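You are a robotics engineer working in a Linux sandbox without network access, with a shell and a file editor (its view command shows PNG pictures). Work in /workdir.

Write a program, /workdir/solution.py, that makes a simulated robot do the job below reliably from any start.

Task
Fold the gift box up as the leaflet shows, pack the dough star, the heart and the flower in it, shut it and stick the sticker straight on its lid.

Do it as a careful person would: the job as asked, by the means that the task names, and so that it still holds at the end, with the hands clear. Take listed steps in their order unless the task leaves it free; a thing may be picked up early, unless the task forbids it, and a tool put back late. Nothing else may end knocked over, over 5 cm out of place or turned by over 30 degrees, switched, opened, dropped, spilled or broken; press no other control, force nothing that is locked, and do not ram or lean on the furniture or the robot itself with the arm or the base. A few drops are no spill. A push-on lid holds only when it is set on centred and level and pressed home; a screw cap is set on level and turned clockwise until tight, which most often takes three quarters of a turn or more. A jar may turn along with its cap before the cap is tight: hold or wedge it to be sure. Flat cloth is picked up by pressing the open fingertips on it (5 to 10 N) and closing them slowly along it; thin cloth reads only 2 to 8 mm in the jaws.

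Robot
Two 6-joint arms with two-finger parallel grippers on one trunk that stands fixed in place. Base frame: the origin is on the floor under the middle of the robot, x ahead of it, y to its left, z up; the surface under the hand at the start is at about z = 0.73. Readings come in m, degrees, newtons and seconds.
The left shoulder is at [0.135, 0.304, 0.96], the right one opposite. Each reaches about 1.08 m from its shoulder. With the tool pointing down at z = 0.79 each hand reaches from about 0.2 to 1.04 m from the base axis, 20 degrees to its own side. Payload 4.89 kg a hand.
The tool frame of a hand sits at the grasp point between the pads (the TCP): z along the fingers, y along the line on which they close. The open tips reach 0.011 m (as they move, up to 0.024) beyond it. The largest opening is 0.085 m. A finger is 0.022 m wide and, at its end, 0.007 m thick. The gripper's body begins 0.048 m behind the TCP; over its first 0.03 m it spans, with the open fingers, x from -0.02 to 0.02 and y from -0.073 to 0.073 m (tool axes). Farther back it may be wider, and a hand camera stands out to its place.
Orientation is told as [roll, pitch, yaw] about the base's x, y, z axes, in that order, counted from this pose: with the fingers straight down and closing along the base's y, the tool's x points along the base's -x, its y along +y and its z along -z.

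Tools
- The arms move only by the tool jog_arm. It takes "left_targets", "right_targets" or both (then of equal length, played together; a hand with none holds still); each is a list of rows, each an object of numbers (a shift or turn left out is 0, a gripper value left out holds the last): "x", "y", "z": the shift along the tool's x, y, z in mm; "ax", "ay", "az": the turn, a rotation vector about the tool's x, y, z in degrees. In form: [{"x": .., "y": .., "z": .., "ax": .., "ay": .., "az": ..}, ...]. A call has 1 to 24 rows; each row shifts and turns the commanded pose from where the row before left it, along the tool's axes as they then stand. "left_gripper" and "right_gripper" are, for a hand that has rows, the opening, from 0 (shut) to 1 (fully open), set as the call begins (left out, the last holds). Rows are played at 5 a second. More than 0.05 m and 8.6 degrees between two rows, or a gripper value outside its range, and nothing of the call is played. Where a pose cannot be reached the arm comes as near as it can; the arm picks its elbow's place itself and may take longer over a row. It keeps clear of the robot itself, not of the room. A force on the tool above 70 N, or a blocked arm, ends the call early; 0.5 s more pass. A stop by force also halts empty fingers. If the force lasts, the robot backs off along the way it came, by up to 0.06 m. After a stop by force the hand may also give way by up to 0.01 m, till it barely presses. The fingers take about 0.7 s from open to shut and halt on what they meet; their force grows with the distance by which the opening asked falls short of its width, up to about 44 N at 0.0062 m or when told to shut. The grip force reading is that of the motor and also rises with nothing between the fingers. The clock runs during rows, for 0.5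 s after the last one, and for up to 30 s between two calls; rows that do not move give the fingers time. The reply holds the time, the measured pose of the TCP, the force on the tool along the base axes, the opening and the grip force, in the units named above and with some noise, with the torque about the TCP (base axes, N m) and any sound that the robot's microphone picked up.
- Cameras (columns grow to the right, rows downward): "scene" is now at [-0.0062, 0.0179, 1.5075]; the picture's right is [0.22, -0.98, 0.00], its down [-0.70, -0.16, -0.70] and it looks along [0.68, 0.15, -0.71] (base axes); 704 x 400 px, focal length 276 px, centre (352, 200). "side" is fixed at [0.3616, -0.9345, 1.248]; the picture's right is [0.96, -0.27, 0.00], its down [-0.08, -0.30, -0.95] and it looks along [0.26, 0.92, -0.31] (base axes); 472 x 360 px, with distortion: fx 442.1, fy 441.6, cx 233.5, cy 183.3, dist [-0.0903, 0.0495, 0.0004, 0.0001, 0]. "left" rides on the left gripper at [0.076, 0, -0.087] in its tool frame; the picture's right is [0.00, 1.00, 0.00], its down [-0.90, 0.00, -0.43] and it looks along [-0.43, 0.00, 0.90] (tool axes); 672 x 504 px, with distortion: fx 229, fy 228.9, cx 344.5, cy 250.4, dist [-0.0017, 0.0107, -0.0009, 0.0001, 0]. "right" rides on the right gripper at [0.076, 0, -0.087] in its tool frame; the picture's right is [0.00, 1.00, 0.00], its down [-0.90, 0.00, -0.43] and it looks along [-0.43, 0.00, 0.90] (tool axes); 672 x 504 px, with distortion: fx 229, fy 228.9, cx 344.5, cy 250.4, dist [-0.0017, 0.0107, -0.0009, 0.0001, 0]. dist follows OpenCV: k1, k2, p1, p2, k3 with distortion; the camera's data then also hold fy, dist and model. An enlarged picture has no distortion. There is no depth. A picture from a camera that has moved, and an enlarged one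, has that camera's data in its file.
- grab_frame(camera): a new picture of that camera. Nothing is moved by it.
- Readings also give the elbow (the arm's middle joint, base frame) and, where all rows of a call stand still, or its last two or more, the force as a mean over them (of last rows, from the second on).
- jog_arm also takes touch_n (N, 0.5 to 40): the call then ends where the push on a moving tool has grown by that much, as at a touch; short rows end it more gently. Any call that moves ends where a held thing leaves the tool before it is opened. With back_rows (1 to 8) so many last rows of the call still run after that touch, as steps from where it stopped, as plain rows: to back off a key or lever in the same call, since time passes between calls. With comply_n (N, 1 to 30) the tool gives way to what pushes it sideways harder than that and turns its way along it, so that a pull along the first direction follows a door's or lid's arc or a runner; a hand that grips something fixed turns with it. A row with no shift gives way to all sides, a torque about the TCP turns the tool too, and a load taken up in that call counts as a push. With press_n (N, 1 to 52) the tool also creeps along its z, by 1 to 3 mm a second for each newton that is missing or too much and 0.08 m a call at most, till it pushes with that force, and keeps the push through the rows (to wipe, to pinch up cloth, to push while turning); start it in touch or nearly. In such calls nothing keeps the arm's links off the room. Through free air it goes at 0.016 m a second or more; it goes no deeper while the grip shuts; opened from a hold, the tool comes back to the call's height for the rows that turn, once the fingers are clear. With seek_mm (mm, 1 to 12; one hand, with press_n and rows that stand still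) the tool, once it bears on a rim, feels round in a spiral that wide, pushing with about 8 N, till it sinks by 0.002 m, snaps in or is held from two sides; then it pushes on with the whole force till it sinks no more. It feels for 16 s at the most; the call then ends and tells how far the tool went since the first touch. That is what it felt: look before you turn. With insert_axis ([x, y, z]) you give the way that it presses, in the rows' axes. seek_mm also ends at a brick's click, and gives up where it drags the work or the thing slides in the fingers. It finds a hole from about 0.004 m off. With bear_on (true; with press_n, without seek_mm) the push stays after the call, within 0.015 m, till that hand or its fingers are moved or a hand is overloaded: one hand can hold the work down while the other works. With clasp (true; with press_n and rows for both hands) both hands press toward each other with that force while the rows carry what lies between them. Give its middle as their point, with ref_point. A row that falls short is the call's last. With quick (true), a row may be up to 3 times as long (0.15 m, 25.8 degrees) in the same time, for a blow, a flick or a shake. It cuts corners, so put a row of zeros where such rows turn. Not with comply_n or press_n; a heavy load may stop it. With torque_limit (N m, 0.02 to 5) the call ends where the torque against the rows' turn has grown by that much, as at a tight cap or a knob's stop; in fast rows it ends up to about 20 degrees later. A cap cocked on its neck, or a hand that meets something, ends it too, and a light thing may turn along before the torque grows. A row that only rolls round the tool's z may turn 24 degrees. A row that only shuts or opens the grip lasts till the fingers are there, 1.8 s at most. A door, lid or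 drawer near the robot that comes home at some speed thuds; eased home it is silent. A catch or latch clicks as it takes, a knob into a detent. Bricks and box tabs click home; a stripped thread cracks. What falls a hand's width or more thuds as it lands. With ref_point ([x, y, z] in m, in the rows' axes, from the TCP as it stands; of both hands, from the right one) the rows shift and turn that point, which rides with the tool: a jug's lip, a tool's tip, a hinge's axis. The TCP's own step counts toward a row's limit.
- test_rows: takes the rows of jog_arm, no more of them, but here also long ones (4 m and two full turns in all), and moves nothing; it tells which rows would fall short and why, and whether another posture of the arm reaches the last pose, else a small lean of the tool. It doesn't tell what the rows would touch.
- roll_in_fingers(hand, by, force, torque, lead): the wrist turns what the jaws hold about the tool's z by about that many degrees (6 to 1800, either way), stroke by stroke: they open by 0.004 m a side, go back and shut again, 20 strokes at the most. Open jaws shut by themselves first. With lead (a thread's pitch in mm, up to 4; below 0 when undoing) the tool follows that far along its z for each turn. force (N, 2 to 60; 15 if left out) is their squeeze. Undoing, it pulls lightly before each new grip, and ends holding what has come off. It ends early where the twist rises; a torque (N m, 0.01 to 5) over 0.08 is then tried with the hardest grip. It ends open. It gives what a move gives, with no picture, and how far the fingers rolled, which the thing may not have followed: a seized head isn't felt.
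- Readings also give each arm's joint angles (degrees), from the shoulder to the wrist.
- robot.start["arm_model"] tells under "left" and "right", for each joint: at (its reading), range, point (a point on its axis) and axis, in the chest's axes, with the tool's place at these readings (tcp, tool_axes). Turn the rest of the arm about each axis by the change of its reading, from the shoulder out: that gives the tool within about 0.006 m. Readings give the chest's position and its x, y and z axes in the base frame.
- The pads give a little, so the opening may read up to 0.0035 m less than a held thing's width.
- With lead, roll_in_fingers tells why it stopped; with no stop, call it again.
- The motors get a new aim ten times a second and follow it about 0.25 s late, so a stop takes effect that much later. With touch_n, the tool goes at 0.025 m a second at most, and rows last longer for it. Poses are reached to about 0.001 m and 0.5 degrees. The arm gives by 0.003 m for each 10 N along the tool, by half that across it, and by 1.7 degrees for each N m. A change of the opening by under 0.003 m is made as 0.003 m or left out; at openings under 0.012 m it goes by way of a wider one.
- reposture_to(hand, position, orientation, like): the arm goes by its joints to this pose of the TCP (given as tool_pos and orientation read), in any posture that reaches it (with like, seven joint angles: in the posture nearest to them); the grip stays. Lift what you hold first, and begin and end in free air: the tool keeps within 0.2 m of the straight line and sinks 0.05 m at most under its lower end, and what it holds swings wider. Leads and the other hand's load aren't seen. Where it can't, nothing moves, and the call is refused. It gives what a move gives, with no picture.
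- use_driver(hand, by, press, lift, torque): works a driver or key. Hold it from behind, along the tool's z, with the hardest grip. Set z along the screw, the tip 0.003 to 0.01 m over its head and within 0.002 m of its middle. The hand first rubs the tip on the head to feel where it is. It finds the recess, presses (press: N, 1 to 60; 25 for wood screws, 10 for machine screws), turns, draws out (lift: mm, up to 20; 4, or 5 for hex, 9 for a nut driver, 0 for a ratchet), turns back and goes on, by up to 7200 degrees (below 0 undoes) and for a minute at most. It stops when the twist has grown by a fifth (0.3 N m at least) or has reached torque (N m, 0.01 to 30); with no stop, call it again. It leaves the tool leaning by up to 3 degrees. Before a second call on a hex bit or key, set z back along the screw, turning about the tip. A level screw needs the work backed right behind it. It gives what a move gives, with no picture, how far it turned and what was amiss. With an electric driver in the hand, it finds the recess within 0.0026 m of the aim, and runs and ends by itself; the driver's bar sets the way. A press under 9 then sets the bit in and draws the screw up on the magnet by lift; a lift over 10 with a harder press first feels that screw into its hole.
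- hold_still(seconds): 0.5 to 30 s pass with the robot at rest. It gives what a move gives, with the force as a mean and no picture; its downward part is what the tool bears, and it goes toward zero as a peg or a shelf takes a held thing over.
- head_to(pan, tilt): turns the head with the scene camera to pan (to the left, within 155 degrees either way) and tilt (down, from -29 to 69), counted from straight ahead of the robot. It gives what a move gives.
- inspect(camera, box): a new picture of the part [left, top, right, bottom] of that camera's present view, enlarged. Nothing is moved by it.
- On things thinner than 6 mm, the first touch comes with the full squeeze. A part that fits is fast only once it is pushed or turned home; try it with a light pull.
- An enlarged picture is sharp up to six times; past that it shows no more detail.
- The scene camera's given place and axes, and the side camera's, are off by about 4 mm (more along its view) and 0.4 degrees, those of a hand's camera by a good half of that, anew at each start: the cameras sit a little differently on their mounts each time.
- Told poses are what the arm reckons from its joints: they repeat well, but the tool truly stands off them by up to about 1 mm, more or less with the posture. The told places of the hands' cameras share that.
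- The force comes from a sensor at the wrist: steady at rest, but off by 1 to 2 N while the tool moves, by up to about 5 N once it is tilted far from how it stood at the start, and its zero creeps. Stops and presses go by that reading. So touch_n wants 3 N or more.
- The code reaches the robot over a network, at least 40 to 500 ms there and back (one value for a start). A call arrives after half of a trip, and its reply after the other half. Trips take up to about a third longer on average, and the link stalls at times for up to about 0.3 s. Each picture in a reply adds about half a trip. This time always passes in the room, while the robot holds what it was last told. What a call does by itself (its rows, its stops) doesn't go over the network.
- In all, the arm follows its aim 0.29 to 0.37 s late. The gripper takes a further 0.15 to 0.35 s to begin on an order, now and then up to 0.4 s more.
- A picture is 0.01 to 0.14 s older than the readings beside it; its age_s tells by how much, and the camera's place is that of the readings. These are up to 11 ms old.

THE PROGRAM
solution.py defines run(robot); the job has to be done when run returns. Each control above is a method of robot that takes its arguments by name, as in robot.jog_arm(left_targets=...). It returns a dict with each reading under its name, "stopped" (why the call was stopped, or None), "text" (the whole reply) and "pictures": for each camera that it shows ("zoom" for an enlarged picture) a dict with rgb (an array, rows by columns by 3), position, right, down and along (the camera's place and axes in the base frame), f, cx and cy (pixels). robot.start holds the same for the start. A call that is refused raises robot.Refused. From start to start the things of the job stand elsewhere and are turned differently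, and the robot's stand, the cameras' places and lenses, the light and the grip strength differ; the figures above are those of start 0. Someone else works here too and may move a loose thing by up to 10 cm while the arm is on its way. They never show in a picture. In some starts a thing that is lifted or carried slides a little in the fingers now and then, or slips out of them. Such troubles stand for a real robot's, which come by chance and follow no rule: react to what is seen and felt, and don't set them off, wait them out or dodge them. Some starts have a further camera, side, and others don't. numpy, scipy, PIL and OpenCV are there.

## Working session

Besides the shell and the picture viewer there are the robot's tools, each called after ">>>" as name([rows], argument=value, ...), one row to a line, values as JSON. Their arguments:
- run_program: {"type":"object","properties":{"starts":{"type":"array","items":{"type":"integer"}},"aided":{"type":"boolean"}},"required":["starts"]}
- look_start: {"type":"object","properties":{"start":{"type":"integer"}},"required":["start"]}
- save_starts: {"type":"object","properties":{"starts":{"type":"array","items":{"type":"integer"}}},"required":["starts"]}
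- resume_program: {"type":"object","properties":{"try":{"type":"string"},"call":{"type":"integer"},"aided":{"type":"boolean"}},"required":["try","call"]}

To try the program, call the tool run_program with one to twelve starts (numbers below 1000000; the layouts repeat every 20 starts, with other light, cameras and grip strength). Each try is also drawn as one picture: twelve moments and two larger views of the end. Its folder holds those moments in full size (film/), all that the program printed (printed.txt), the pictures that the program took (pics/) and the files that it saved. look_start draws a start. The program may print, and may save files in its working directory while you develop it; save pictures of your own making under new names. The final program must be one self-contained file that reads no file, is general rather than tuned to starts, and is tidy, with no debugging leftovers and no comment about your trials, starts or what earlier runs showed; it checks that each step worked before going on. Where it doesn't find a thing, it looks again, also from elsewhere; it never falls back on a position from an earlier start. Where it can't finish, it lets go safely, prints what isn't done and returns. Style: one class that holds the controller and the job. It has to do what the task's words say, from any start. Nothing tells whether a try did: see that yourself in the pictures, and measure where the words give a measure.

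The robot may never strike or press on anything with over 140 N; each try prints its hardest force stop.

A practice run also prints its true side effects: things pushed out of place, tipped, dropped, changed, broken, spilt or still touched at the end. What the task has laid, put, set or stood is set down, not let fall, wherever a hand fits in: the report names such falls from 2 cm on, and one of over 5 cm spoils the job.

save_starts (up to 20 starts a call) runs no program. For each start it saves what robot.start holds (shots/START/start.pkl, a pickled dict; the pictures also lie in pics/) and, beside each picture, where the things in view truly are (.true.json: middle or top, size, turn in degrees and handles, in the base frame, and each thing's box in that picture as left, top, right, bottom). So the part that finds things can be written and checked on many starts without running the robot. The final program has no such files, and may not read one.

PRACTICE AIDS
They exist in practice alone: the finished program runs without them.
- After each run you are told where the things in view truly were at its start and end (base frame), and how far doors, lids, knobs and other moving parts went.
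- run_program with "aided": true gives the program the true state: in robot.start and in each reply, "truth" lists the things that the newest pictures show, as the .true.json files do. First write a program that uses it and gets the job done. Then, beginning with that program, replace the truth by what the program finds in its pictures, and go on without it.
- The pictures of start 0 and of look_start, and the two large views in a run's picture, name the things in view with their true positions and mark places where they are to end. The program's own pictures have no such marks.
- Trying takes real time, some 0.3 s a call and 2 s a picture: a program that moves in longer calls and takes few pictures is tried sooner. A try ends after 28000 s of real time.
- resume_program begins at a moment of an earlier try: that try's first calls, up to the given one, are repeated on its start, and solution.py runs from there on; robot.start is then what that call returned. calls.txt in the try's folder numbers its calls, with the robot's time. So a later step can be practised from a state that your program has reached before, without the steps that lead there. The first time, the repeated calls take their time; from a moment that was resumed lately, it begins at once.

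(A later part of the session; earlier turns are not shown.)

```bash
cd /workdir; cat my/p1.py my/p2.py my/p3.py
```

```text
"""Fold a gift box from its flat blank, pack three dough shapes, shut it and stick the sticker on.

Lengths are in millimetres and angles in degrees. A pose is a pair (point, rotation matrix).
The box frame sits under the middle of the box's base: x to the right, y toward the lid, z up.
"""
import re
from collections import namedtuple
from contextlib import suppress
from functools import partial
from itertools import product

import cv2
import numpy as np
from scipy.spatial.transform import Rotation

HANDS = ('left', 'right')
SIDE = {'left': -1, 'right': 1}
OTHER = {'left': 'right', 'right': 'left'}

FULL_OPENING = 85.0
TIP = 24.0                      # the shut fingertips reach this far beyond the TCP
FINGERTIP = np.array([(x, y * width, z) for x in (-11, 11) for y in (-1, 1) for width, z in ((7, 0), (12.5, -6))])
HAND_HULL = np.array([(x, side * width, z) for side in (-1, 1) for x, width, z in (
    (-12, 40, 0), (12, 40, 0), (-20, 73, -75), (20, 73, -75), (95, 25, -100), (-55, 25, -120), (-65, 65, -300), (65, 65, -300))])
ORIGIN = np.zeros(3), np.eye(3)
STRAIGHT_DOWN = np.diag([-1.0, 1, -1])
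ARM_BASE = {'left': (60, 420), 'right': (60, -420)}
ARM_REACH = 890                 # from the arm's base axis, with the tool pointing down

TABLE_HEIGHT = 730.0            # roughly; it is felt before the work begins
FEEDER_HEIGHT = 75.0
CARD = 3.0
HALF_DEPTH = 56.5               # from the base's middle to the front and the back crease
LID_HINGE = (57.5, 56.5)        # y and z, once the back wall stands
LID_LENGTH = 109.5
BLANK_TAIL = 214.5              # from the back crease to the end of the tuck
EDGE_GAP = 76                   # base's middle behind the table's edge: the front wall overhangs
LEAST_EAR = 80
BLANK_MIDDLE = (0, 55, 0)
PRESS_SPOTS = np.array([(side * x, y, 0) for side in (-1, 1) for x, y in (
    (55, -84), (55, 0), (115, -30), (115, 30), (175, -25), (175, 25), (55, 84), (45, 140), (45, 195), (35, 245))])
FINGER_ROOM = [[(-215, -20), (215, -20), (215, 20), (-215, 20)]]
HAND_ROOM = [[(0, -110), (230, -110), (230, 115), (0, 115)], [(0, -25), (300, -25), (300, 25), (0, 25)]]

# Each panel: parent, anticlockwise outline that starts and ends on its crease, indices of its cut edges.
PANELS = {
    'base': (None, [(-88, -56.5), (88, -56.5), (88, 56.5), (-88, 56.5)], ()),
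    'front': ('base', [(-85, -56.5), (-85, -111.5), (85, -111.5), (85, -56.5)], (1,)),
    'back': ('base', [(85, 56.5), (85, 111.5), (-85, 111.5), (-85, 56.5)], ()),
    'lid': ('back', [(77.5, 111.5), (77.5, 221), (-77.5, 221), (-77.5, 111.5)], ()),
    'tuck': ('lid', [(72.5, 221), (72.5, 248), (69.5, 259), (61.5, 268), (50.5, 271), (-50.5, 271), (-61.5, 268),
                     (-69.5, 259), (-72.5, 248), (-72.5, 221)], range(9)),
    'right front ear': ('front', [(85, -110), (112, -107), (137.5, -93.5), (137.5, -63), (134, -59.5), (85, -59.5)],
                        range(5)),
    'right back ear': ('back', [(85, 59.5), (134, 59.5), (137.5, 63), (137.5, 93.5), (112, 107), (85, 110)], range(5)),
    'right wall': ('base', [(88, -57.5), (143, -57.5), (143, 57.5), (88, 57.5)], (0, 2)),
    'right rim': ('right wall', [(143, -55), (150, -55), (150, 55), (143, 55)], (0, 2)),
    'right lining': ('right rim', [(150, -54), (204, -51), (204, 51), (150, 54)], range(3)),
    'right wing': ('lid', [(77.5, 114), (95, 122), (106, 133), (116.5, 148), (123.5, 162), (123.5, 200), (77.5, 216)],
                   range(6)),
}
PANELS.update({name.replace('right', 'left'): (parent.replace('right', 'left'), [(-x, y) for x, y in outline[::-1]], cuts)
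               for name, (parent, outline, cuts) in PANELS.items() if name.startswith('right')})
BLANK = [outline for _, outline, _ in PANELS.values()]

FEEDER = [(-60, -59), (60, -59), (60, 59), (-60, 59)]
STICKER = [(-42, -23), (42, -23), (42, 23), (-42, 23)]
STICKER_SPOT = (18, 2, 57)      # on the shut lid, as the leaflet shows it

DOUGH_HEIGHT = 18.0
CARRY_HEIGHT = 44.0
ROUND = np.radians(np.arange(0, 360, 6))
RAYS = np.column_stack([np.cos(ROUND), np.sin(ROUND)])
HALF_HEART = [(0, -25), (12, -15.5), (20.5, -6), (24.3, 4), (22.5, 11), (17.5, 15.5), (11, 16.5), (5, 14), (0, 9.3)]
# Each shape: its outline, its redness and blueness, the turn after which it looks the same, and how it is gripped (along
# x, round a point on y, at an opening that holds it gently); then the spot in the box where it is set down.
Shape = namedtuple('Shape', 'outline tint period grip_y opening spot')
SHAPES = {
    'star': Shape(-RAYS[::6, ::-1] * np.tile([[28.4], [15.8]], (5, 1)), (0.47, -1.5), 72, -5.5, 49, (-14, 19)),
    'heart': Shape(np.array(HALF_HEART + [(-x, y) for x, y in HALF_HEART[-2:0:-1]]), (1.25, 0.3), 360, 0, 47, (-6, -23)),
    'flower': Shape(RAYS * (20.3 + 5.7 * np.abs(np.sin(3 * ROUND[:, None])) ** 0.8), (-1.28, 0.46), 60, 0, 44.5, (19, 21)),
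}


def vector(*values):
    return np.array(values, float)


def cos_sin(degrees):
    return np.cos(np.radians(degrees)), np.sin(np.radians(degrees))


def turned(axis, degrees):
    """Rotation matrix about 'x', 'y', 'z' or a vector."""
    axis = np.eye(3)['xyz'.index(axis)] if isinstance(axis, str) else axis / np.linalg.norm(axis)
    return Rotation.from_rotvec(axis * np.radians(degrees)).as_matrix()


def wrapped(degrees):
    return (degrees + 180) % 360 - 180


def heading(rotation):
    return np.degrees(np.arctan2(rotation[1, 0], rotation[0, 0]))


def outof(frame, points):
    """Points given in a frame, expressed in that frame's parent."""
    return np.asarray(points, float) @ frame[1].T + frame[0]


def into(frame, points):
    return (np.asarray(points, float) - frame[0]) @ frame[1]


def compose(frame, pose):
    return outof(frame, pose[0]), frame[1] @ pose[1]


def relative(frame, pose):
    return into(frame, pose[0]), frame[1].T @ pose[1]


def flat(outline, z=0.0):
    return np.column_stack([outline, np.full(len(outline), z)])


def unit(direction):
    return direction / np.linalg.norm(direction)


def tool(right=0.0, back=0.0, closing=(-1, 0, 0)):
    """Tool orientation in the box frame, with the hand leaning by so many degrees toward +x and toward +y."""
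    along = -unit(vector(np.tan(np.radians(right)), np.tan(np.radians(back)), 1))
    across = unit(vector(*closing) - along * (along @ closing))
    return np.column_stack([np.cross(across, along), across, along])


def crosswise(hand, outward, back=0.0):
    """Tool orientation with the fingers closing along y and the hand's camera on the outer side."""
    return tool(SIDE[hand] * outward, back, (0, -SIDE[hand], 0))


def raised(pose, height):
    return pose[0] + (0, 0, height), pose[1]


def backed(pose, distance):
    return pose[0] - pose[1][:, 2] * distance, pose[1]


def twist(start, end):
    return Rotation.from_matrix(start[1].T @ end[1]).as_rotvec()


def between(start, end, share):
    return start[0] + share * (end[0] - start[0]), start[1] @ Rotation.from_rotvec(share * twist(start, end)).as_matrix()


def row_between(start, end):
    shift = into(backed(start, TIP), backed(end, TIP)[0])
    return dict(zip(('x', 'y', 'z', 'ax', 'ay', 'az'), map(float, [*shift, *np.degrees(twist(start, end))])))


def square(size):
    return np.ones((size, size), 'u1')


def layers(outline, height):
    """An upright body as a stack of its outlines."""
    return [flat(outline, z) for z in np.arange(0, height + 1, 6)]


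class GiftBoxJob:
    """The controller of the two arms, and the job that it does with them."""

    def __init__(self, robot):
        self.robot = robot
        self.reading = robot.start
        self.aim = {hand: self.pose(hand) for hand in HANDS}
        self.holder = None
        self.frames = {}
        self.table_colour = {}
        self.scene_correction = ORIGIN
        self.box = {**dict.fromkeys([*PANELS, 'y', 'pitch', 'roll', 'rock'], 0.0), 'x': 700.0, 'z': TABLE_HEIGHT, 'yaw': -90.0}
        self.edge = None
        self.low_things = self.tall_things = None
        self.packed = {}

    # ------------------------------------------------------------------ moving the hands

    def call(self, control, **arguments):
        reply = getattr(self.robot, control)(**arguments)
        if 'left_tool_pos' in reply:
            self.reading = reply
        return reply

    def pose(self, hand):
        """The measured pose of the place that the fingertips have when they are shut."""
        rotation = Rotation.from_euler('xyz', self.reading[hand + '_orientation'], degrees=True).as_matrix() * (-1, 1, -1)
        return backed((1000 * np.array(self.reading[hand + '_tool_pos']), rotation), -TIP)

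    def lifting_force(self, hand):
        return self.reading[hand + '_ft_force'][2]

    def opening(self, hand):
        return 1000 * self.reading[hand + '_opening']

    @property
    def frame(self):
        return self.frame_of(self.box)

    def at(self, x, y, z, rotation):
        return compose(self.frame, (vector(x, y, z), rotation))

    def touching(self, point, normal, rotation, gap=CARD / 2):
        """The pose in which the shut fingertips bear on a face of the box through that point."""
        normal = vector(*normal)
        return self.at(*(point + normal * (gap - (FINGERTIP @ rotation.T @ normal).min())), rotation)

    def tracks(self, paths, step):
        """The paths cut into rows, so that both hands pass their poses together."""
        tracks = {hand: [self.aim[hand]] for hand in paths}
        for leg in range(max(map(len, paths.values()))):
            ends = {hand: (tracks[hand][-1], path[min(leg, len(path) - 1)]) for hand, path in paths.items()}
            count = max(max(np.linalg.norm(end[0] - start[0]) / step, np.degrees(np.linalg.norm(twist(start, end))) / 8)
                        for start, end in ends.values())
            count = max(1, int(np.ceil(count - 1e-3)))
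            for hand, (start, end) in ends.items():
                tracks[hand] += [between(start, end, (k + 1) / count) for k in range(count)]
        return tracks

    def move(self, paths, openings=None, step=45, wait=0, **options):
        """Lead one hand or both through their poses. Returns the text of the replies."""
        paths = {hand: [*path, *path[-1:] * wait] for hand, path in paths.items()}
        grips = {hand + '_gripper': opening / FULL_OPENING for hand, opening in (openings or {}).items()}
        text = ''
        while all(paths.values()):
            tracks = self.tracks(paths, step)
            rows = {hand + '_targets': list(map(row_between, track[:24], track[1:])) for hand, track in tracks.items()}
            reply = self.call('jog_arm', **rows, **grips, **options)
            text += reply['text']
            played = 24
            for hand, track in tracks.items():
                self.aim[hand] = self.pose(hand) if reply['stopped'] or 'short by' in reply['text'] else track[:25][-1]
            if reply['stopped']:
                if 'left the tool' in reply['stopped']:
                    played = int(re.search(r'\d+|$', reply['stopped']).group() or 1) - 1
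                elif 'touch_n' in options:
                    break
                else:
                    raise RuntimeError(f"a hand was stopped ({reply['stopped']})")
            paths = {hand: track[played + 1:] for hand, track in tracks.items()}
        return text

    def go(self, hand, *poses, opening=None, **options):
        return self.move({hand: poses}, None if opening is None else {hand: opening}, **options)

    def grip(self, hand, opening):
        self.go(hand, self.aim[hand], opening=opening, wait=4)

    def bear_down(self, hand, force):
        """Press straight down, and keep pressing while the other hand works."""
        down = [float(v) for v in -self.aim[hand][1][2]]
        self.call('jog_arm', **{hand + '_targets': [{'x': 0.0}] * 8}, press_n=force, bear_on=True, insert_axis=down)
        self.aim[hand] = self.pose(hand)

    def arrive(self, hand, *poses, **options):
        """Go to a pose in free air, and count the next moves from where the hand really comes to rest."""
        self.go(hand, *poses, wait=2, **options)
        self.aim[hand] = self.pose(hand)

    def lift_off(self, hand):
        self.arrive(hand, raised(self.pose(hand), 30))

    def reachable(self, hand, *poses):
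        rows = list(map(row_between, [self.aim[hand], *poses], poses))
        text = self.call('test_rows', **{hand + '_targets': rows})['text']
        return 'short by' not in text and "robot's body" not in text

    def beside(self, hand):
        """Where a hand waits next to the box, out of the head camera's view of it."""
        return self.at(SIDE[hand] * 260, -40, 190, tool(SIDE[hand] * 10))

    def stand_aside(self):
        """Take both hands out of the head camera's view of the table."""
        aside = {hand: (vector(480, -SIDE[hand] * 580, self.box['z'] + 300), STRAIGHT_DOWN) for hand in HANDS}
        self.move({hand: [raised(self.aim[hand], max(0, self.box['z'] + 170 - self.aim[hand][0][2])), aside[hand]]
                   for hand in HANDS}, dict.fromkeys(HANDS, 0), wait=1)
        self.aim = {hand: self.pose(hand) for hand in HANDS}

    def let_go(self):
        """Open both hands where they are, draw them back along the fingers and take them aside."""
        self.holder = None
        self.aim = {hand: self.pose(hand) for hand in HANDS}
        self.move({hand: [self.aim[hand]] for hand in HANDS},
                  {hand: min(self.opening(hand) + 15, FULL_OPENING) for hand in HANDS}, wait=4)
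        self.move({hand: [backed(self.aim[hand], 90)] for hand in HANDS}, step=15)
        self.stand_aside()

    # ------------------------------------------------------------------ pictures

    def view(self, camera, picture):
        """A picture with its camera's pose; the scene camera's pose is corrected by the calibration."""
        pose = 1000 * np.array(picture['position']), np.array([picture[k] for k in ('right', 'down', 'along')]).T
        if camera == 'scene':
            pose = compose(self.scene_correction, pose)
        return dict(picture, camera=camera, pose=pose)

    def grab(self, camera):
        view = self.frames[camera] = self.view(camera, self.call('grab_frame', camera=camera)['pictures'][camera])
        if camera not in self.table_colour:
            self.learn_table_colour(view)
        return view

    def learn_table_colour(self, view):
        """Each camera has its own cast, so colours are told relative to the light, plain top of the table."""
        around = np.mgrid[-80:171:10, -480:481:10].reshape(2, -1).T + (self.box['x'], view['pose'][0][1])
        colours = self.sample(view, view['rgb'], flat(around, self.box['z'])[None])[0]
        logs = np.log(colours[colours.any(axis=1)] + 4.0)
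        logs = logs[logs[:, 1] > np.percentile(logs[:, 1], 90) - 0.5]
        pinkness = logs @ (1, -2, 1)
        self.table_colour[view['camera']] = np.median(logs[pinkness < np.percentile(pinkness, 25) + 0.15], axis=0)

    def zoom(self, camera, points, margin):
        """An enlarged picture of the part of the camera's last frame that shows these points."""
        frame = self.frames[camera]
        pixels = self.project(frame, points)
        margin *= frame['f'] / into(frame['pose'], points)[:, 2].min()
        size = np.array(frame['rgb'].shape[1::-1])
        low = np.clip(pixels.min(axis=0) - margin, 0, size - 40)
        high = np.clip(pixels.max(axis=0) + margin, low + 40, size)
        box = [int(v) for v in (*low, *high)]
        return self.view(camera, self.call('inspect', camera=camera, box=box)['pictures']['zoom'])

    def views(self):
        """Pictures of the table to search: first the head camera's, then the hand cameras' from above."""
        self.stand_aside()
        yield self.grab('scene')
        for hand in HANDS:
            self.stand_aside()
            self.arrive(hand, (vector(self.box['x'] + 60, -SIDE[hand] * 260, self.box['z'] + 300), STRAIGHT_DOWN))
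            yield self.grab(hand)

    @staticmethod
    def project(view, points):
        seen = into(view['pose'], points)
        depth = np.maximum(seen[..., 2], 10)
        x, y = seen[..., 0] / depth, seen[..., 1] / depth
        if view.get('dist') is not None:
            k1, k2, p1, p2, k3 = view['dist']
            r2 = np.minimum(x * x + y * y, 4)
            gain = 1 + r2 * (k1 + r2 * (k2 + r2 * k3))
            x, y = x * gain + 2 * p1 * x * y + p2 * (r2 + 2 * x * x), y * gain + 2 * p2 * x * y + p1 * (r2 + 2 * y * y)
        return np.stack([view['cx'] + view['f'] * x, view['cy'] + view.get('fy', view['f']) * y], axis=-1)

    def sample(self, view, image, points):
        return cv2.remap(image, self.project(view, points).astype('f4'), None, cv2.INTER_LINEAR)

    def plan_view(self, view, image, frame, reach, cell):
        """The image laid onto the plane z = 0 of a frame: columns along x, rows along y, the origin in the middle."""
        steps = np.arange(-int(reach / cell), int(reach / cell) + 1) * cell
        x, y = np.meshgrid(steps, steps)
        return self.sample(view, image, outof(frame, np.stack([x, y, 0 * x], axis=-1)))

    def tints(self, view):
        """Redness, blueness and lightness of each pixel, as logarithms relative to the table top."""
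        logs = np.log(cv2.GaussianBlur(view['rgb'].astype('f4'), (0, 0), 0.6) + 4)
        red, green, blue = cv2.split(logs - self.table_colour[view['camera']].astype('f4'))
        return red - green, blue - green, green

    def card_and_table(self, view):
        """How much each pixel looks like the pink card (0 to 1), and which pixels show the bare table."""
        red, blue, light = self.tints(view)
        card = np.clip(np.minimum((red + 0.7 * blue - 0.08) / 0.25, (red - 0.04) / 0.16), 0, 1) * (light > -2)
        table = (np.hypot(red, blue) < 0.15) & (light > -0.9)
        return card.astype('f4'), table

    def darkness(self, view):
        """1 where a pixel is as black as the sticker's feeder."""
        red, blue, light = self.tints(view)
        return ((light < -0.9) & (red < 0.3)).astype('f4')

    def covered(self, view, corners):
        """The pixels that a convex body covers."""
        return cv2.fillConvexPoly(np.zeros(view['rgb'].shape[:2], 'u1'), cv2.convexHull(np.int32(self.project(view, corners))), 1)

    def robot_mask(self, view):
        """The pixels that a hand or a forearm may cover."""
        mask = np.zeros(view['rgb'].shape[:2], 'u1')
        for hand in HANDS:
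            pose = self.pose(hand)
            joints = np.array([backed(pose, 280)[0], 1000 * np.array(self.reading[hand + '_elbow'])])
            for points in (outof(pose, HAND_HULL), (joints[:, None] + 90 * np.vstack([np.eye(3), -np.eye(3)])).reshape(-1, 3)):
                if hand != view['camera'] and into(view['pose'], points)[:, 2].min() > 30:
                    mask |= self.covered(view, points)
        return mask

    def match(self, view, likeness, frame, faces, turns, reach, cell):
        """Where, within reach of a frame's origin, a body stands best on that frame's plane.

        Returns the quality (1 for a perfect silhouette) and the body's pose.
        """
        eye = into(frame, view['pose'][0])
        shadows = [[(eye + (face @ turned('z', turn).T - eye) * eye[2] / (eye[2] - face[:, 2:]))[:, :2] for face in faces]
                   for turn in turns]
        half = int(max(np.abs(np.vstack(shadow)).max() for shadow in shadows) / cell) + 10
        plan = self.plan_view(view, likeness, frame, reach + half * cell, cell)
        best = (-np.inf, None)
        for turn, shadow in zip(turns, shadows):
            fine = np.zeros((4 * (2 * half + 1),) * 2, 'f4')
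            for polygon in shadow:
                cv2.fillPoly(fine, [np.int32((polygon / cell + half) * 4 + 2)], 1)
            body = cv2.resize(fine, None, fx=0.25, fy=0.25, interpolation=cv2.INTER_AREA)
            kernel = (2 * body - cv2.dilate(body, square(15))) / body.sum()
            scores = cv2.matchTemplate(plan, kernel, cv2.TM_CCORR)
            _, quality, _, place = cv2.minMaxLoc(scores)
            if quality > best[0]:
                shift = (np.array(place) - (len(scores) - 1) / 2) * cell
                best = quality, compose(frame, (vector(*shift, 0), turned('z', turn)))
        return best

    def search(self, name, likeness_in, faces, turns, closer_look, least):
        """Search the table for a body; the likeliest places get a closer look, which has to reach the least quality."""
        table = outof(self.edge, flat([(x, y) for x in range(-800, 801, 200) for y in (0, 550)]))
        for view in self.views():
            likeness = likeness_in(view) * (self.covered(view, table) > self.robot_mask(view))
            found = [(0.0, None)]
            while len(found) < 6 and found[-1][0] < least + 0.06:
                quality, rough = self.match(view, likeness, self.frame, faces, turns, 700, 4)
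                if quality < 0.25:
                    break
                corners = outof(rough, np.vstack(faces))
                found.append(closer_look(self.zoom(view['camera'], corners, 40), rough))
                likeness *= 1 - self.covered(view, corners)
            quality, pose = max(found, key=lambda candidate: candidate[0])
            if quality > least:
                self.stand_aside()
                return pose
        raise RuntimeError(f'the {name} is not to be seen')

    # ------------------------------------------------------------------ seeing the box

    @staticmethod
    def frame_of(box):
        return (vector(box['x'], box['y'], box['z']),
                Rotation.from_euler('xyz', [box['pitch'], box['roll'], box['yaw']], degrees=True).as_matrix())

    @staticmethod
    def panel_poses(box, frame):
        """The pose of each panel. 'rock' tips the base up round the back crease, when the lid's end lies flat."""
        poses = {}
        for name, (parent, outline, _) in PANELS.items():
            if name == 'base':
                start, end, angle = *flat(outline[2:], CARD / 2), box['rock']
            else:
                start, end, angle = *flat([outline[0], outline[-1]], CARD / 2), box[name]
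            fold = turned(end - start if name == 'base' else start - end, angle)
            poses[name] = compose(frame if name in ('base', 'back') else poses[parent], (start - fold @ start, fold))
        return poses

    def box_faces(self, box, frame):
        return [outof(pose, flat(PANELS[name][1], CARD)) for name, pose in self.panel_poses(box, frame).items()]

    def zoom_on_box(self, camera):
        return self.zoom(camera, np.vstack(self.box_faces(self.box, self.frame)), 35)

    def draw_box(self, view, box):
        """The card as the view should show it: 1 on its faces, 0 on its cut edges and beside it."""
        height, width = view['rgb'].shape[:2]
        image = np.zeros((2 * height, 2 * width), 'u1')
        eye = view['pose'][0]
        panels = []
        for name, pose in self.panel_poses(box, self.frame_of(box)).items():
            _, outline, cuts = PANELS[name]
            if not (name.endswith('ear') and box[name.split()[0] + ' rim'] > 45):
                near = CARD * (into(pose, eye)[2] > CARD / 2)
                faces = outof(pose, [flat(outline, near), flat(outline, CARD - near)])
                panels.append((np.linalg.norm(faces.mean(axis=(0, 1)) - eye), faces, cuts))
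        for distance, faces, cuts in sorted(panels, key=lambda panel: -panel[0]):
            near, far = np.int32(self.project(view, faces) * 32 + 8)
            cv2.line(image, (near[0] + far[0]) // 2, (near[-1] + far[-1]) // 2, 255,
                     max(1, int(2 * CARD * view['f'] / distance) - 1), shift=4)
            for i in cuts:
                cv2.fillConvexPoly(image, np.array([near[i], near[i + 1], far[i + 1], far[i]]), 0, shift=4)
            cv2.fillConvexPoly(image, near, 255, shift=4)
        return cv2.resize(image, (width, height), interpolation=cv2.INTER_AREA).astype('f4') / 255

    def fit_box(self, view, box, spreads, scans=None):
        """Fit the model of the box to a view.

        spreads names the values that may change, with their uncertainty; scans lists, for creases that may be
        far off, the range of angles to try. Returns the fitted values and the share of the model's outline that is seen.
        """
        box, prior = dict(box), dict(box)
        card, table = self.card_and_table(view)
        scale = view['f'] / np.linalg.norm(self.frame_of(box)[0] - view['pose'][0])
        brush = square(int(4 * scale) * 2 + 1)
        hidden = cv2.dilate(self.robot_mask(view), brush) & ~table & ((card < 0.5) | (self.tints(view)[2] < -1.2))
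        hidden = cv2.dilate(cv2.morphologyEx(hidden, cv2.MORPH_OPEN, brush), square(3))
        cut_edges = cv2.morphologyEx(card, cv2.MORPH_BLACKHAT, brush)
        evidence = cv2.GaussianBlur((2 * card - 1 - 3 * cut_edges) * (hidden == 0), (0, 0), scale)
        for blur, stride in ((5, 6), (5, 6), (2.5, 0), (2.5, 0), (1.2, 0), (1.2, 2), (0.8, 0)):
            if stride:
                for name, (low, high) in (scans or {}).items():
                    angles = np.arange(low, high + 1, stride)
                    scores = [np.vdot(self.draw_box(view, {**box, name: a}), evidence) for a in angles]
                    box[name] = prior[name] = float(angles[np.argmax(scores)])

            def soft(image):
                return cv2.GaussianBlur(image, (0, 0), blur * scale)

            drawn = self.draw_box(view, box)
            slopes = [soft((self.draw_box(view, {**box, name: box[name] + step})
                            - self.draw_box(view, {**box, name: box[name] - step})) * (hidden == 0)) / (2 * step)
                      for name in spreads for step in [blur * (0.6 if name in 'x y z' else 0.3)]]
            slopes.append(soft(cv2.morphologyEx(drawn, cv2.MORPH_GRADIENT, square(3)) * (hidden == 0)))
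            jacobian = np.array([slope.ravel() for slope in slopes]) * (0.2 * np.sqrt(blur) / scale)
            error = soft((card - drawn) * (hidden == 0)).ravel() * (0.2 * np.sqrt(blur) / scale)
            weights = 1 / np.array([*spreads.values(), 10.0]) ** 2
            offsets = np.array([prior[name] - box[name] for name in spreads] + [0])
            change = np.linalg.solve(jacobian @ jacobian.T + np.diag(weights), jacobian @ error + weights * offsets)
            for name, amount in zip(spreads, change):
                box[name] += amount
        drawn = self.draw_box(view, box)
        band = cv2.morphologyEx(np.uint8(drawn > 0.5), cv2.MORPH_GRADIENT, brush) > hidden
        inside, outside = band & (drawn > 0.9), band & (drawn < 0.1)
        return box, (card[inside].sum() / (inside.sum() + 100) - card[outside].sum() / (outside.sum() + 1))
```

```bash
cd /workdir; cat my/p3b.py my/p4.py
```

```text
    def rocks(self):
        """Whether only the back crease is bent, so that the blank may rest on either half."""
        return 8 < self.box['back'] + self.box['rock'] < 50

    def find_box(self, view, frame, turns, reach):
        """Search a view for the box as it is folded by now."""
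        bend, best = self.box['back'] + self.box['rock'], 0.45
        for rock in (0, bend) if self.rocks() else (0,):
            box = dict(self.box, back=bend - rock, rock=rock)
            quality, (place, rotation) = self.match(view, self.card_and_table(view)[0], frame,
                                                    self.box_faces(box, ORIGIN), turns, reach, 5)
            if quality > best:
                best, self.box = quality, dict(box, x=place[0], y=place[1], yaw=heading(rotation))
        return best > 0.45

    def search_box(self, frame, turns, reach):
        """Find the box with the hands out of the way; if only a hand's camera shows it, turn the head toward it."""
        for view in self.views():
            if self.find_box(view, frame, turns, reach):
                break
        else:
            raise RuntimeError('the box is not to be seen')
        if view['camera'] != 'scene':
            self.stand_aside()
            x, y, z = self.frame[0] - self.frames['scene']['pose'][0]
            self.call('head_to', pan=float(np.degrees(np.arctan2(y, x))), tilt=float(np.degrees(np.arctan2(-z, np.hypot(x, y)))))
            self.grab('scene')

    def look_at_box(self, creases=()):
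        """Measure where the box stands and how far its loose creases are folded; the named ones may be at any angle."""
        if min(self.box['left lining'], self.box['right lining']) > 45:
            loose = ['lid', 'tuck', 'left wing', 'right wing']
        else:
            loose = [name for name in ('front', 'back', 'left wall', 'right wall') if self.box[name] > 8]
        ranges = {name: (self.box[name] - 12, self.box[name] + 12) for name in loose}
        if self.rocks():
            ranges.update(rock=(0, 36), back=(-6, 36))
        ranges.update(dict.fromkeys(creases, (-30, 120)))
        spreads = {'x': 10, 'y': 10, 'yaw': 5, **dict.fromkeys(ranges, 5)}
        for attempt in range(3):
            view = self.zoom_on_box('scene')
            box, quality = self.fit_box(view, self.box, spreads, ranges)
            if quality > 0.5:
                self.box = box
                return view
            if attempt:
                self.let_go()
                self.search_box(self.frame, range(-60, 61, 4), 200)
            else:
                self.find_box(self.grab('scene'), self.frame, range(-60, 61, 4), 200)
        raise RuntimeError('the box is not to be seen')

    # ------------------------------------------------------------------ the table

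    @property
    def table_top(self):
        return vector(700, 0, self.box['z']), turned('z', -90)

    def survey(self):
        """Find the table's front edge, the blank, and how much room the other things leave."""
        self.search_box(self.table_top, range(0, 360, 4), 380)
        self.look_at_box()
        self.find_edge(self.frames['scene'])
        self.map_obstacles(self.frames['scene'])

    def find_edge(self, view):
        """The edge is the line along which the light table top ends toward the robot."""
        table_top = self.table_top
        _, blue, light = self.tints(view)
        table = self.plan_view(view, self.card_and_table(view)[1].astype('f4'), table_top, 500, 2)
        brightness = self.plan_view(view, np.exp(blue + light), table_top, 500, 2)
        step = np.maximum(np.roll(brightness, -2, axis=0) - np.roll(brightness, 2, axis=0), 0) * np.roll(table, -6, axis=0)
        columns, rows = np.arange(-250, 251), np.arange(30, 260)
        best = 0
        for slant in np.arange(-12, 12.1, 0.25):
            lines = np.int32(rows[:, None] + 0.5 + columns * np.tan(np.radians(slant)))
            scores = step[np.clip(lines, 3, 490), columns + 250].mean(axis=1)
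            if scores.max() > best:
                best = scores.max()
                self.edge = compose(table_top, (vector(0, 2 * (rows[scores.argmax()] - 250), 0), turned('z', slant)))
        if best < 0.1:
            raise RuntimeError("the table's edge is not to be seen")

    def map_obstacles(self, view):
        """Outline points, in the edge's frame, of all other things on the table and of the tall feeder."""
        things = ~self.card_and_table(view)[1] & (cv2.dilate(self.draw_box(view, self.box), square(5)) == 0)
        low = np.uint8(self.plan_view(view, things.astype('f4'), self.edge, 600, 4) > 0.5)
        dark = self.darkness(view)
        foot, top = (cv2.morphologyEx(np.uint8(self.plan_view(view, dark, raised(self.edge, z), 600, 4) > 0.5),
                                      cv2.MORPH_CLOSE, square(23)) for z in (0, FEEDER_HEIGHT))
        outlines = []
        for mask, size in ((low, 4), (foot & top, 13)):
            mask[:155] = 0
            mask &= cv2.dilate(cv2.morphologyEx(mask, cv2.MORPH_OPEN, square(size)), square(size | 1))
            contours = cv2.findContours(mask, cv2.RETR_EXTERNAL, cv2.CHAIN_APPROX_NONE)[0]
            outlines.append(4.0 * (np.vstack([[(150, 300)], *(contour[::2, 0] for contour in contours)]) - 150))
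        self.low_things, self.tall_things = outlines

    @staticmethod
    def crowding(zone, things, places, margin=35):
        """A cost for each place of the blank, which grows as things come near to a zone round it or into that zone."""
        mask = np.zeros((301, 301), 'u1')
        for polygon in zone:
            cv2.fillPoly(mask, [np.int32(np.subtract(polygon, BLANK_MIDDLE[:2]) / 4 + 150.5)], 1)
        room = 4 * (cv2.distanceTransform(1 - mask, cv2.DIST_L2, 5) - cv2.distanceTransform(mask, cv2.DIST_L2, 5))
        x, y = things[:, 0] - places[..., :1], things[:, 1] - places[..., 1:2]
        cos, sin = cos_sin(places[..., 2:])
        columns, rows = (np.clip(np.int32(values / 4 + 150.5), 0, 300) for values in (cos * x + sin * y, cos * y - sin * x))
        return np.maximum(1 - room[rows, columns].min(axis=-1) / margin, 0) ** 2

    # ------------------------------------------------------------------ bringing the blank to the table's edge

    @staticmethod
    def placed(points, places):
        """Points of the blank at places (x and y of its middle, and its turn) in the edge's frame."""
        x, y = (np.asarray(points, float) - BLANK_MIDDLE).T[:2]
        cos, sin = cos_sin(places[..., 2:])
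        return np.stack([places[..., :1] + cos * x - sin * y, places[..., 1:2] + sin * x + cos * y], axis=-1)

    def blank_place(self):
        return vector(*into(self.edge, outof(self.frame, BLANK_MIDDLE))[:2], wrapped(self.box['yaw'] - heading(self.edge[1])))

    def work_place(self):
        """The place along the edge that leaves the blank and the hands the most room."""
        now = self.blank_place()[0]
        places = np.array([(x, EDGE_GAP + BLANK_MIDDLE[1], 0) for x in now + np.arange(-300, 301, 5) if abs(x) < 200])
        costs = (self.crowding(BLANK + FINGER_ROOM, self.low_things, places) + 8 * self.crowding(HAND_ROOM, self.tall_things, places)
                 + np.abs(places[:, 0] - now) / 300 + np.maximum(np.abs(places[:, 0]) - 100, 0) / 150)
        return places[costs.argmin()]

    def route(self, goal):
        """Places on the way to the goal, bent round the other things and keeping the blank well on the table.

        Also tells whether the way is tight.
        """
        start = self.blank_place()
        share = np.linspace(0, 1, 21)[:, None]
        bulge = np.minimum(1, 4 * np.minimum(share, 1 - share))
        turns = (0, 360 * np.sign(start[2])) if abs(start[2]) > 110 else (0,)
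        shifts = np.arange(-100, 101, 20)
        routes = np.array([start + share * (goal + (0, 0, turn) - start) + bulge * (x, y, 0)
                           for turn in turns for x in shifts for y in shifts])
        near = self.low_things[np.linalg.norm(self.low_things - goal[:2], axis=1) < 420]
        crowding = self.crowding(BLANK, np.vstack([near, (0, 600)]), routes) + 8 * self.crowding(BLANK, self.tall_things, routes, 55)
        costs = crowding + np.maximum(85 - routes[..., 1], 0) / 10 + np.maximum(routes[..., 1] - 180, 0) / 40
        lengths = np.linalg.norm(np.diff(routes, axis=1) * (1, 1, 2), axis=2).sum(axis=1)
        best = (costs.sum(axis=1) + lengths / 40).argmin()
        return routes[best], crowding[best].max() > 0.5

    def press_tracks(self, stroke):
        """The best two spots of the blank to drag it by, as the tracks that they follow; None if no pair will do."""
        tracks = self.placed(PRESS_SPOTS, stroke).swapaxes(0, 1)
        room = np.linalg.norm(tracks[:, :, None] - self.tall_things, axis=-1).min(axis=(1, 2))
        usable = (tracks[..., 1].min(axis=1) > 25) & (room > 82)
        within = {hand: [k for k in np.flatnonzero(usable) if np.linalg.norm(
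            outof(self.edge, flat(tracks[k]))[:, :2] - ARM_BASE[hand], axis=1).max() < ARM_REACH] for hand in HANDS}
        best, pair = -np.inf, None
        for left in within['left']:
            for right in within['right']:
                span = tracks[right] - tracks[left]
                width, slant = np.linalg.norm(span[0]), np.degrees(np.abs(np.arctan2(span[:, 1], span[:, 0]))).max()
                off_middle = np.linalg.norm((PRESS_SPOTS[left] + PRESS_SPOTS[right]) / 2 - BLANK_MIDDLE)
                score = min(width, 300) - off_middle - slant - 6 * max(0, 105 - room[[left, right]].min())
                if width > 180 and slant < 55 and score > best:
                    best, pair = score, {'left': tracks[left], 'right': tracks[right]}
        return pair

    def drag(self, route, tight):
        """Slide the blank along the first part of the route under the fingertips of both hands."""
        route = route[0] + 1.25 * (route - route[0])       # the card lags behind the fingertips
        for most in (60, 32, 20)[int(tight):]:
            tracks = self.press_tracks(route[np.abs(route[:, 2] - route[0, 2]) <= most])
            if tracks:
                break
        else:
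            raise RuntimeError('the blank lies where the hands cannot drag it')
        span = tracks['right'] - tracks['left']
        slants = np.degrees(np.arctan2(span[:, 1], span[:, 0]))
        paths = {hand: [compose(self.edge, (vector(*point, 0), turned('z', slant) @ tool(SIDE[hand] * 10)))
                        for point, slant in zip(tracks[hand], slants)] for hand in HANDS}
        self.move({hand: [raised(path[0], 130), raised(path[0], 25)] for hand, path in paths.items()})
        self.go('left', raised(paths['left'][0], -15), touch_n=4)
        self.aim = {hand: self.pose(hand) for hand in HANDS}
        felt = outof(self.pose('left'), FINGERTIP)[:, 2].min() - CARD
        rise = felt - self.edge[0][2]
        self.move({hand: [raised(path[0], rise)] for hand, path in paths.items()}, step=7, wait=1)
        far = np.linalg.norm(tracks['left'][-1] - tracks['left'][0]) + np.linalg.norm(tracks['right'][-1] - tracks['right'][0])
        every = 1 if far > 200 else 2 if far > 80 else 5
        self.move({hand: [raised(pose, rise) for pose in path[::-every][::-1]] for hand, path in paths.items()}, step=15, wait=1)
        if abs(rise) > 1.5:
            self.box['z'] = felt

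    def place_blank(self):
        for _ in range(14):
            self.survey()
            goal = self.work_place()
            if (np.abs(self.blank_place() - goal) < (8, 5, 2.5)).all():
                return
            self.drag(*self.route(goal))
        raise RuntimeError("the blank would not come to the table's edge")

    def keep_at_edge(self):
        """Bring the blank back to the table's edge if it has been moved."""
        place, rotation = relative(self.edge, self.frame)
        if abs(place[1] - EDGE_GAP) > 10 or abs(heading(rotation)) > 6:
            self.place_blank()

    def calibrate(self):
        """Correct the head camera's pose by two opposite views of the blank from the left hand's camera."""
        self.grab('right')      # while it has a wide view of the table, to learn its colours
        for _ in range(3):
            before = self.frame
            seen = []
            for turn in (-90, 90):
                self.go('left', self.at(*BLANK_MIDDLE[:2], 270, tool()) if turn > 0 else self.aim['left'],
                        self.at(*BLANK_MIDDLE[:2], 270, turned('z', turn) @ tool()), wait=2)
                self.grab('left')
                seen.append(self.fit_box(self.zoom_on_box('left'), self.box, {'x': 20, 'y': 20, 'z': 5, 'yaw': 3}))
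            self.go('left', self.beside('left'))
            view = self.look_at_box()
            if min(quality for _, quality in seen) > 0.4 and np.linalg.norm(self.frame[0] - before[0]) < 2:
                break
        else:
            raise RuntimeError('the hand camera does not show the blank where the head camera does')
        apparent, _ = self.fit_box(view, self.box, {'x': 10, 'y': 10, 'z': 6, 'yaw': 2, 'pitch': 0.3, 'roll': 0.3})
        self.box['yaw'] += np.mean([wrapped(box['yaw'] - self.box['yaw']) for box, _ in seen]) * 0.75
        middle = np.mean([outof(self.frame_of(box), BLANK_MIDDLE) for box, _ in seen], axis=0)
        self.box['x'], self.box['y'], _ = middle - self.frame[1] @ BLANK_MIDDLE
        place, rotation = self.frame_of(apparent)
        correction = compose(self.frame, (-place @ rotation, rotation.T))
        self.scene_correction = compose(correction, self.scene_correction)
        self.find_edge(self.view('scene', self.frames['scene']))
```

```bash
cd /workdir; cat my/p5.py
```

```text
    # ------------------------------------------------------------------ folding the box

    def folded(self, creases):
        """Look at creases, given with the least angle that each has to have."""
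        self.box.update({name: angle + 8 for name, angle in creases.items()})
        self.look_at_box(creases)
        return all(self.box[name] + self.box['rock'] * (name == 'back') >= angle for name, angle in creases.items())

    def start_back_crease(self, attempt):
        """Hold the back wall down and lift the base by its overhang, so that the lid end comes off the table."""
        def under_edge(angle, **options):
            return self.wedge(HALF_DEPTH, 168, angle, **options)

        self.keep_at_edge()
        presser = crosswise('left', 22, 15)
        self.move({'left': [self.at(-60, 78, 150, presser)] + [self.at(-15, 78, z, presser) for z in (60, 30, 10)],
                   'right': [self.at(120, -110, 150, tool(15, -15)), raised(under_edge(0, push=-21), 100), under_edge(0, push=-21)]},
                  dict.fromkeys(HANDS, 0))
        self.bear_down('left', 30)
        self.go('right', *map(under_edge, (0, 5, 10, 17, 25)), step=15)
        self.go('right', *(under_edge(angle, depth=16) for angle in (35, 45, 55, 64, 50, 40, 30, 20)),
                under_edge(20, depth=16, push=-25))
        self.lift_off('left')
        self.move({'left': [self.at(-40, 50, 130, crosswise('left', 30)), self.at(-240, -20, 190, crosswise('left', 30))],
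                   'right': [self.at(40, -135, 130, tool(15, -15)), self.at(230, -80, 170, tool(10, -10))]})

    def wedge(self, crease, length, angle, depth=30, push=0, lean=20):
        """The right fingers, leaning toward the robot, with their side under the overhanging edge of a panel."""
        (cos, sin), rotation = cos_sin(angle), tool(12, -lean)
        edge = vector(28, crease - length * cos + push, length * sin)
        return self.at(*(edge + depth * rotation[:, 2] + 11 * rotation[:, 0]), rotation)

    def fold_front(self, attempt):
        """Hold the base down, lift the front wall from below and lay it over well past upright."""
        def under_edge(angle, **options):
            return self.wedge(-HALF_DEPTH, 55, angle, **options)

        def on_wall(angle):
            cos, sin = cos_sin(angle)
            return self.at(24, -HALF_DEPTH - 45 * cos - 1.5 * sin - 11, 4.5 + 45 * sin - 1.5 * cos, tool(20))

        self.keep_at_edge()
        presser = crosswise('left', 30)
        self.move({'left': [self.at(-60, 15, 130, presser)] + [self.at(-22, 15, z, presser) for z in (60, 25, 10)],
                   'right': [self.at(120, -120, 150, tool(15, -15)), raised(under_edge(0, push=-21), 130)]}, dict.fromkeys(HANDS, 0))
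        self.bear_down('left', 30)
        self.go('right', under_edge(0, push=-21))
        self.go('right', *(under_edge(angle, push=1) for angle in (0, 10, 20, 30)), under_edge(45, depth=22), step=8)
        self.go('right', under_edge(60, depth=16, lean=15), under_edge(78, depth=13, lean=5),
                *map(on_wall, np.linspace(90, 144, 8)), wait=2)
        self.call('hold_still', seconds=5 + 5 * attempt)
        self.go('right', *map(on_wall, np.linspace(130, 70, 5)), self.at(40, -100, 120, tool(15)))
        self.lift_off('left')
        self.move({'left': [self.at(-60, 15, 130, presser), self.at(-240, -20, 190, presser)], 'right': [self.beside('right')]})

    def behind_lid(self, angle, reach=54, radius=183, lean=45):
        """The left fingers behind the lid's end, with the back wall at that angle."""
        cos, sin = cos_sin(angle)
        gap = 1.5 + 11 * sin + (36 * cos if cos > 0 else -7 * cos_sin(lean)[1] * cos)
        return self.at(-reach, HALF_DEPTH + radius * cos + gap * sin, 1.5 + radius * sin - gap * cos, tool(-lean))

    def swing_back_wall(self):
        """Hold the right wall down, pass a finger under the lid and swing it up past upright."""
        start = max(17, self.box['back'] - 15)
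        self.move({'right': [self.at(130, -15, z, crosswise('right', 30)) for z in (130, 45, 12)],
                   'left': [self.at(-210, 0, 170, tool(-45)), raised(self.behind_lid(start, 180), 100)]}, {'left': 0, 'right': 34})
        self.bear_down('right', 24)
        self.box['rock'] = 0.0
        self.go('left', raised(self.behind_lid(start, 150), 25), self.behind_lid(start, 110), self.behind_lid(start),
                *(self.behind_lid(angle) for angle in range(30, 121, 10) if angle > start))

    def leave_back_wall(self):
        self.go('left', *(self.behind_lid(angle, 15, 190, 10) for angle in (100, 85, 70)), self.behind_lid(70, 15, 260, 10))
        self.lift_off('right')
        self.move({'right': [self.at(180, -15, 120, crosswise('right', 30)), self.at(260, -40, 190, crosswise('right', 30))],
                   'left': [self.at(-230, 120, 270, tool(-10)), self.beside('left')]})

    def raise_back(self, attempt):
        self.swing_back_wall()
        self.leave_back_wall()

    def fold_back(self, attempt):
        """Press the back wall down toward the base, and hold it there until it will stay upright."""
        def on_wall(angle):
            cos, sin = cos_sin(angle)
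            return self.at(-5, HALF_DEPTH + 40 * cos + 1.5 * sin + 11, 1.5 + 40 * sin - 1.5 * cos, tool())

        slide = [self.behind_lid(*place) for place in ((122, 45, 140, 35), (125, 30, 100, 22), (128, 15, 65, 10))]
        goal = on_wall(151 + 2 * attempt)
        self.swing_back_wall()
        self.go('left', *slide, on_wall(132), on_wall(140), step=25, wait=2)
        for _ in range(7):
            self.go('left', raised(goal, -0.3 * max(0, self.lifting_force('left'))), wait=2)
            if self.pose('left')[0][2] < goal[0][2] + 0.7:
                break
        self.call('hold_still', seconds=20)
        self.go('left', on_wall(140), on_wall(130),
                *(self.behind_lid(angle, 15, radius, 10) for angle, radius in ((125, 65), (120, 100), (110, 150))))
        self.leave_back_wall()

    def hold_box(self, hand, offset=30):
        """Pinch the front wall from above with this hand, and with this hand only."""
        if self.holder == hand:
            return
        self.release_box()
        pinch = self.at(SIDE[hand] * offset, -HALF_DEPTH - 1, 17, crosswise(hand, 25))
        self.go(hand, self.at(SIDE[hand] * 150, -90, 170, crosswise(hand, 25)), backed(pinch, 110), pinch, opening=47)
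        self.holder = hand
        self.go(hand, pinch, opening=0, wait=5)
        if not 1.5 < self.opening(hand) < 5:
            raise RuntimeError('the front wall is not between the fingers')
        self.box['front'] = 90.0

    def release_box(self):
        hand, self.holder = self.holder, None
        if hand:
            self.grip(hand, 34)
            self.go(hand, backed(self.aim[hand], 100), self.at(SIDE[hand] * 150, -90, 170, crosswise(hand, 25)),
                    self.at(SIDE[hand] * 260, -60, 190, crosswise(hand, 15)))
            self.look_at_box()

    def fold_ears(self, hand, attempt):
        """Sweep the two ears of one side inward with a fingertip, far enough for them to stay square."""
        side = SIDE[hand]
        self.hold_box(OTHER[hand])
        for end, name in ((-1, 'front'), (1, 'back')):
            def on_ear(angle):
                (cos, sin), share = cos_sin(angle), np.clip((angle - 30) / 100, 0, 1)
                gap = 1.5 + 11 * abs(cos) + 9 * abs(sin)
                return self.at(side * (85 + 33 * cos + gap * sin), end * (57 - 33 * sin + gap * cos), 15,
                               tool(side * (45 - 15 * share), -end * 18 * share))

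            first = min(self.box[f'{hand} {name} ear'] - 22, 40)
            if self.box[f'{hand} {name} ear'] < LEAST_EAR:
                self.go(hand, raised(backed(on_ear(first), 70), 70), raised(backed(on_ear(first), 15), 60), on_ear(first),
                        *(on_ear(angle) for angle in (-10, 10, 30, 50, 70, 90, 110, 130, 145, 160, 170) if angle > first),
                        opening=0, wait=10)
                self.go(hand, *map(on_ear, (150, 130, 110, 90, 70)), backed(on_ear(70), 130))
        self.go(hand, self.beside(hand))

    def start_side_crease(self, hand, attempt):
        """Tip the box over onto this side's flap, which then no longer lies flat on the table."""
        holder = OTHER[hand]
        self.hold_box(holder)
        pinch = self.aim[holder]
        hinge = self.at(SIDE[hand] * 88, 0, 0, np.eye(3))
        grasp = relative(hinge, pinch)
        angles = np.linspace(0, SIDE[hand] * (54 + 4 * attempt), 7)
        tipped = [compose(compose(hinge, (vector(0, 0, 4), turned('y', angle))), grasp) for angle in angles]
        self.go(holder, *tipped, tipped[-1], *tipped[::-1], pinch, wait=1)

    def right_back_wall(self, attempt):
        """Folding its ears leaves the back wall leaning, in the side walls' way; a nudge behind the lid sets it upright."""
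        def behind_lid(angle):
            cos, sin = cos_sin(angle)
            return self.at(-30, HALF_DEPTH + BLANK_TAIL * cos + 12.5, BLANK_TAIL * sin - 20, tool(-15))

        self.hold_box('right')
        start = min(self.box['back'], 84) - 7
        self.go('left', self.at(-190, 60, 260, tool(-15)), raised(behind_lid(start), 55), behind_lid(start),
                behind_lid(90), behind_lid(102 + 8 * attempt), opening=0, wait=2)
        self.go('left', behind_lid(start), raised(behind_lid(start), 55), self.at(-190, 60, 260, tool(-15)), self.beside('left'))

    def fold_side(self, hand, attempt):
        """Raise the side wall, roll its lining over the ears and press its two tabs into their slots."""
        def finger(reach, z, lean=0):
            return self.at(SIDE[hand] * reach, 0, z, tool(SIDE[hand] * lean))

        def under_flap(angle, gap=0):
            (cos, sin), lean = cos_sin(angle), np.interp(angle, (20, 90), (32, 0))
            (lean_cos, lean_sin), depth = cos_sin(lean), np.interp(angle, (20, 40), (19, 24))
            return finger(88 + 115.5 * cos - depth * lean_sin + 14 * lean_cos + gap,
                          max(7, 1.5 + 115.5 * sin - depth * lean_cos - 14 * lean_sin), lean)

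        def inner_finger(reach, z):
            return finger(reach + 31, z - 2.5)

        def on_lining(angle):
            (cos, sin), radius = cos_sin(angle), 37 + angle / 15
            return inner_finger(88 - radius * sin + 1.5 * cos, 56.5 + radius * cos + 1.5 * sin)

        self.hold_box(OTHER[hand])
        start = min(self.box[f'{hand} wall'], 70)
        self.arrive(hand, backed(under_flap(start, 14), 120), opening=0)
        self.go(hand, under_flap(start, 14), under_flap(start, -2),
                *(under_flap(angle) for angle in range(30, 81, 10) if angle > start), finger(145, 86))
        self.go(hand, inner_finger(120, 86), opening=48, wait=3)
        self.go(hand, inner_finger(108, 90), inner_finger(95, 93), *map(on_lining, range(15, 91, 15)))
        self.go(hand, inner_finger(43, 20), step=8)
        for opening, reach in ((35, 77), (24, 81), (0, 84.5)):
            self.go(hand, finger(reach, 17))
            self.grip(hand, opening)
        for z in (20, 23):
            if self.opening(hand) > 12:
                self.go(hand, finger(84.5, z), wait=2)
        clicks = 0
        for z in (6, 0, -4, -8, -12, -16):
            clicks += self.go(hand, finger(84.5, z), wait=2).count('click')
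            if clicks >= 2 or self.lifting_force(hand) > 55:
                break
        self.go(hand, finger(84.5, 14))
        self.grip(hand, 34)
        self.go(hand, finger(84.5, 100), self.beside(hand))
        self.box.update({f'{hand} wall': 90.0, f'{hand} rim': 80.0, f'{hand} lining': 100.0})

    def fold_tuck(self, attempt):
        """Pinch the upright lid through its right wing and fold the tuck flap, but not so far that it loses its spring."""
        def on_flap(angle):
            cos, sin = cos_sin(angle)
            return self.touching(vector(15, LID_HINGE[0] - 36 * sin, LID_HINGE[1] + LID_LENGTH + 36 * cos), (0, cos, sin),
                                 tool(-25, 15 - 0.15 * angle))

        self.hold_box('left')
        pinch = self.at(53, LID_HINGE[0], LID_HINGE[1] + 72, crosswise('right', 55))
        self.go('right', backed(pinch, 150), backed(pinch, 90), pinch, opening=43)
        self.go('right', pinch, opening=0, wait=5)
        if not 1.5 < self.opening('right') < 5:
            raise RuntimeError('the lid is not between the fingers')
        self.holder = None
        self.grip('left', 34)
        self.go('left', backed(self.aim['left'], 90))
        self.go('left', self.at(-60, -50, 250, tool(-25, 15)), raised(on_flap(-20), 50),
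                *map(on_flap, (-20, 0, 15, 30, 50, 70, 90, 110, 130 + 5 * attempt)), opening=0, wait=2)
        self.go('left', *map(on_flap, (110, 90, 70, 50)), raised(on_flap(50), 50), self.at(-200, -20, 250, tool(-20)), self.beside('left'))
        self.grip('right', 30)
        self.go('right', backed(pinch, 150), self.at(260, -40, 200, crosswise('right', 30)))

    def fold_wing(self, hand, attempt):
        side = SIDE[hand]

        def on_wing(angle):
            cos, sin = cos_sin(angle)
            rotation = tool(side * np.interp(angle, (100, 170), (35, 22)), np.interp(angle, (0, 60, 110, 170), (15, 5, -15, -42)))
            return self.touching(vector(side * (77.5 + 34 * cos), LID_HINGE[0] - 34 * sin, LID_HINGE[1] + 36), (side * sin, cos, 0), rotation)

        self.hold_box(OTHER[hand], 0)
        self.go(hand, self.at(side * 190, -20, 200, tool(side * 35, 15)), backed(on_wing(-25), 110),
                *map(on_wing, (-25, 0, 15, 30, 50, 70, 90, 110, 130, 150, 160, 172)), opening=0, wait=10)
        self.go(hand, *map(on_wing, (150, 130, 110, 90, 70)), backed(on_wing(70), 100), self.beside(hand))
        self.box[f'{hand} wing'] = 86.0
        self.release_box()
```

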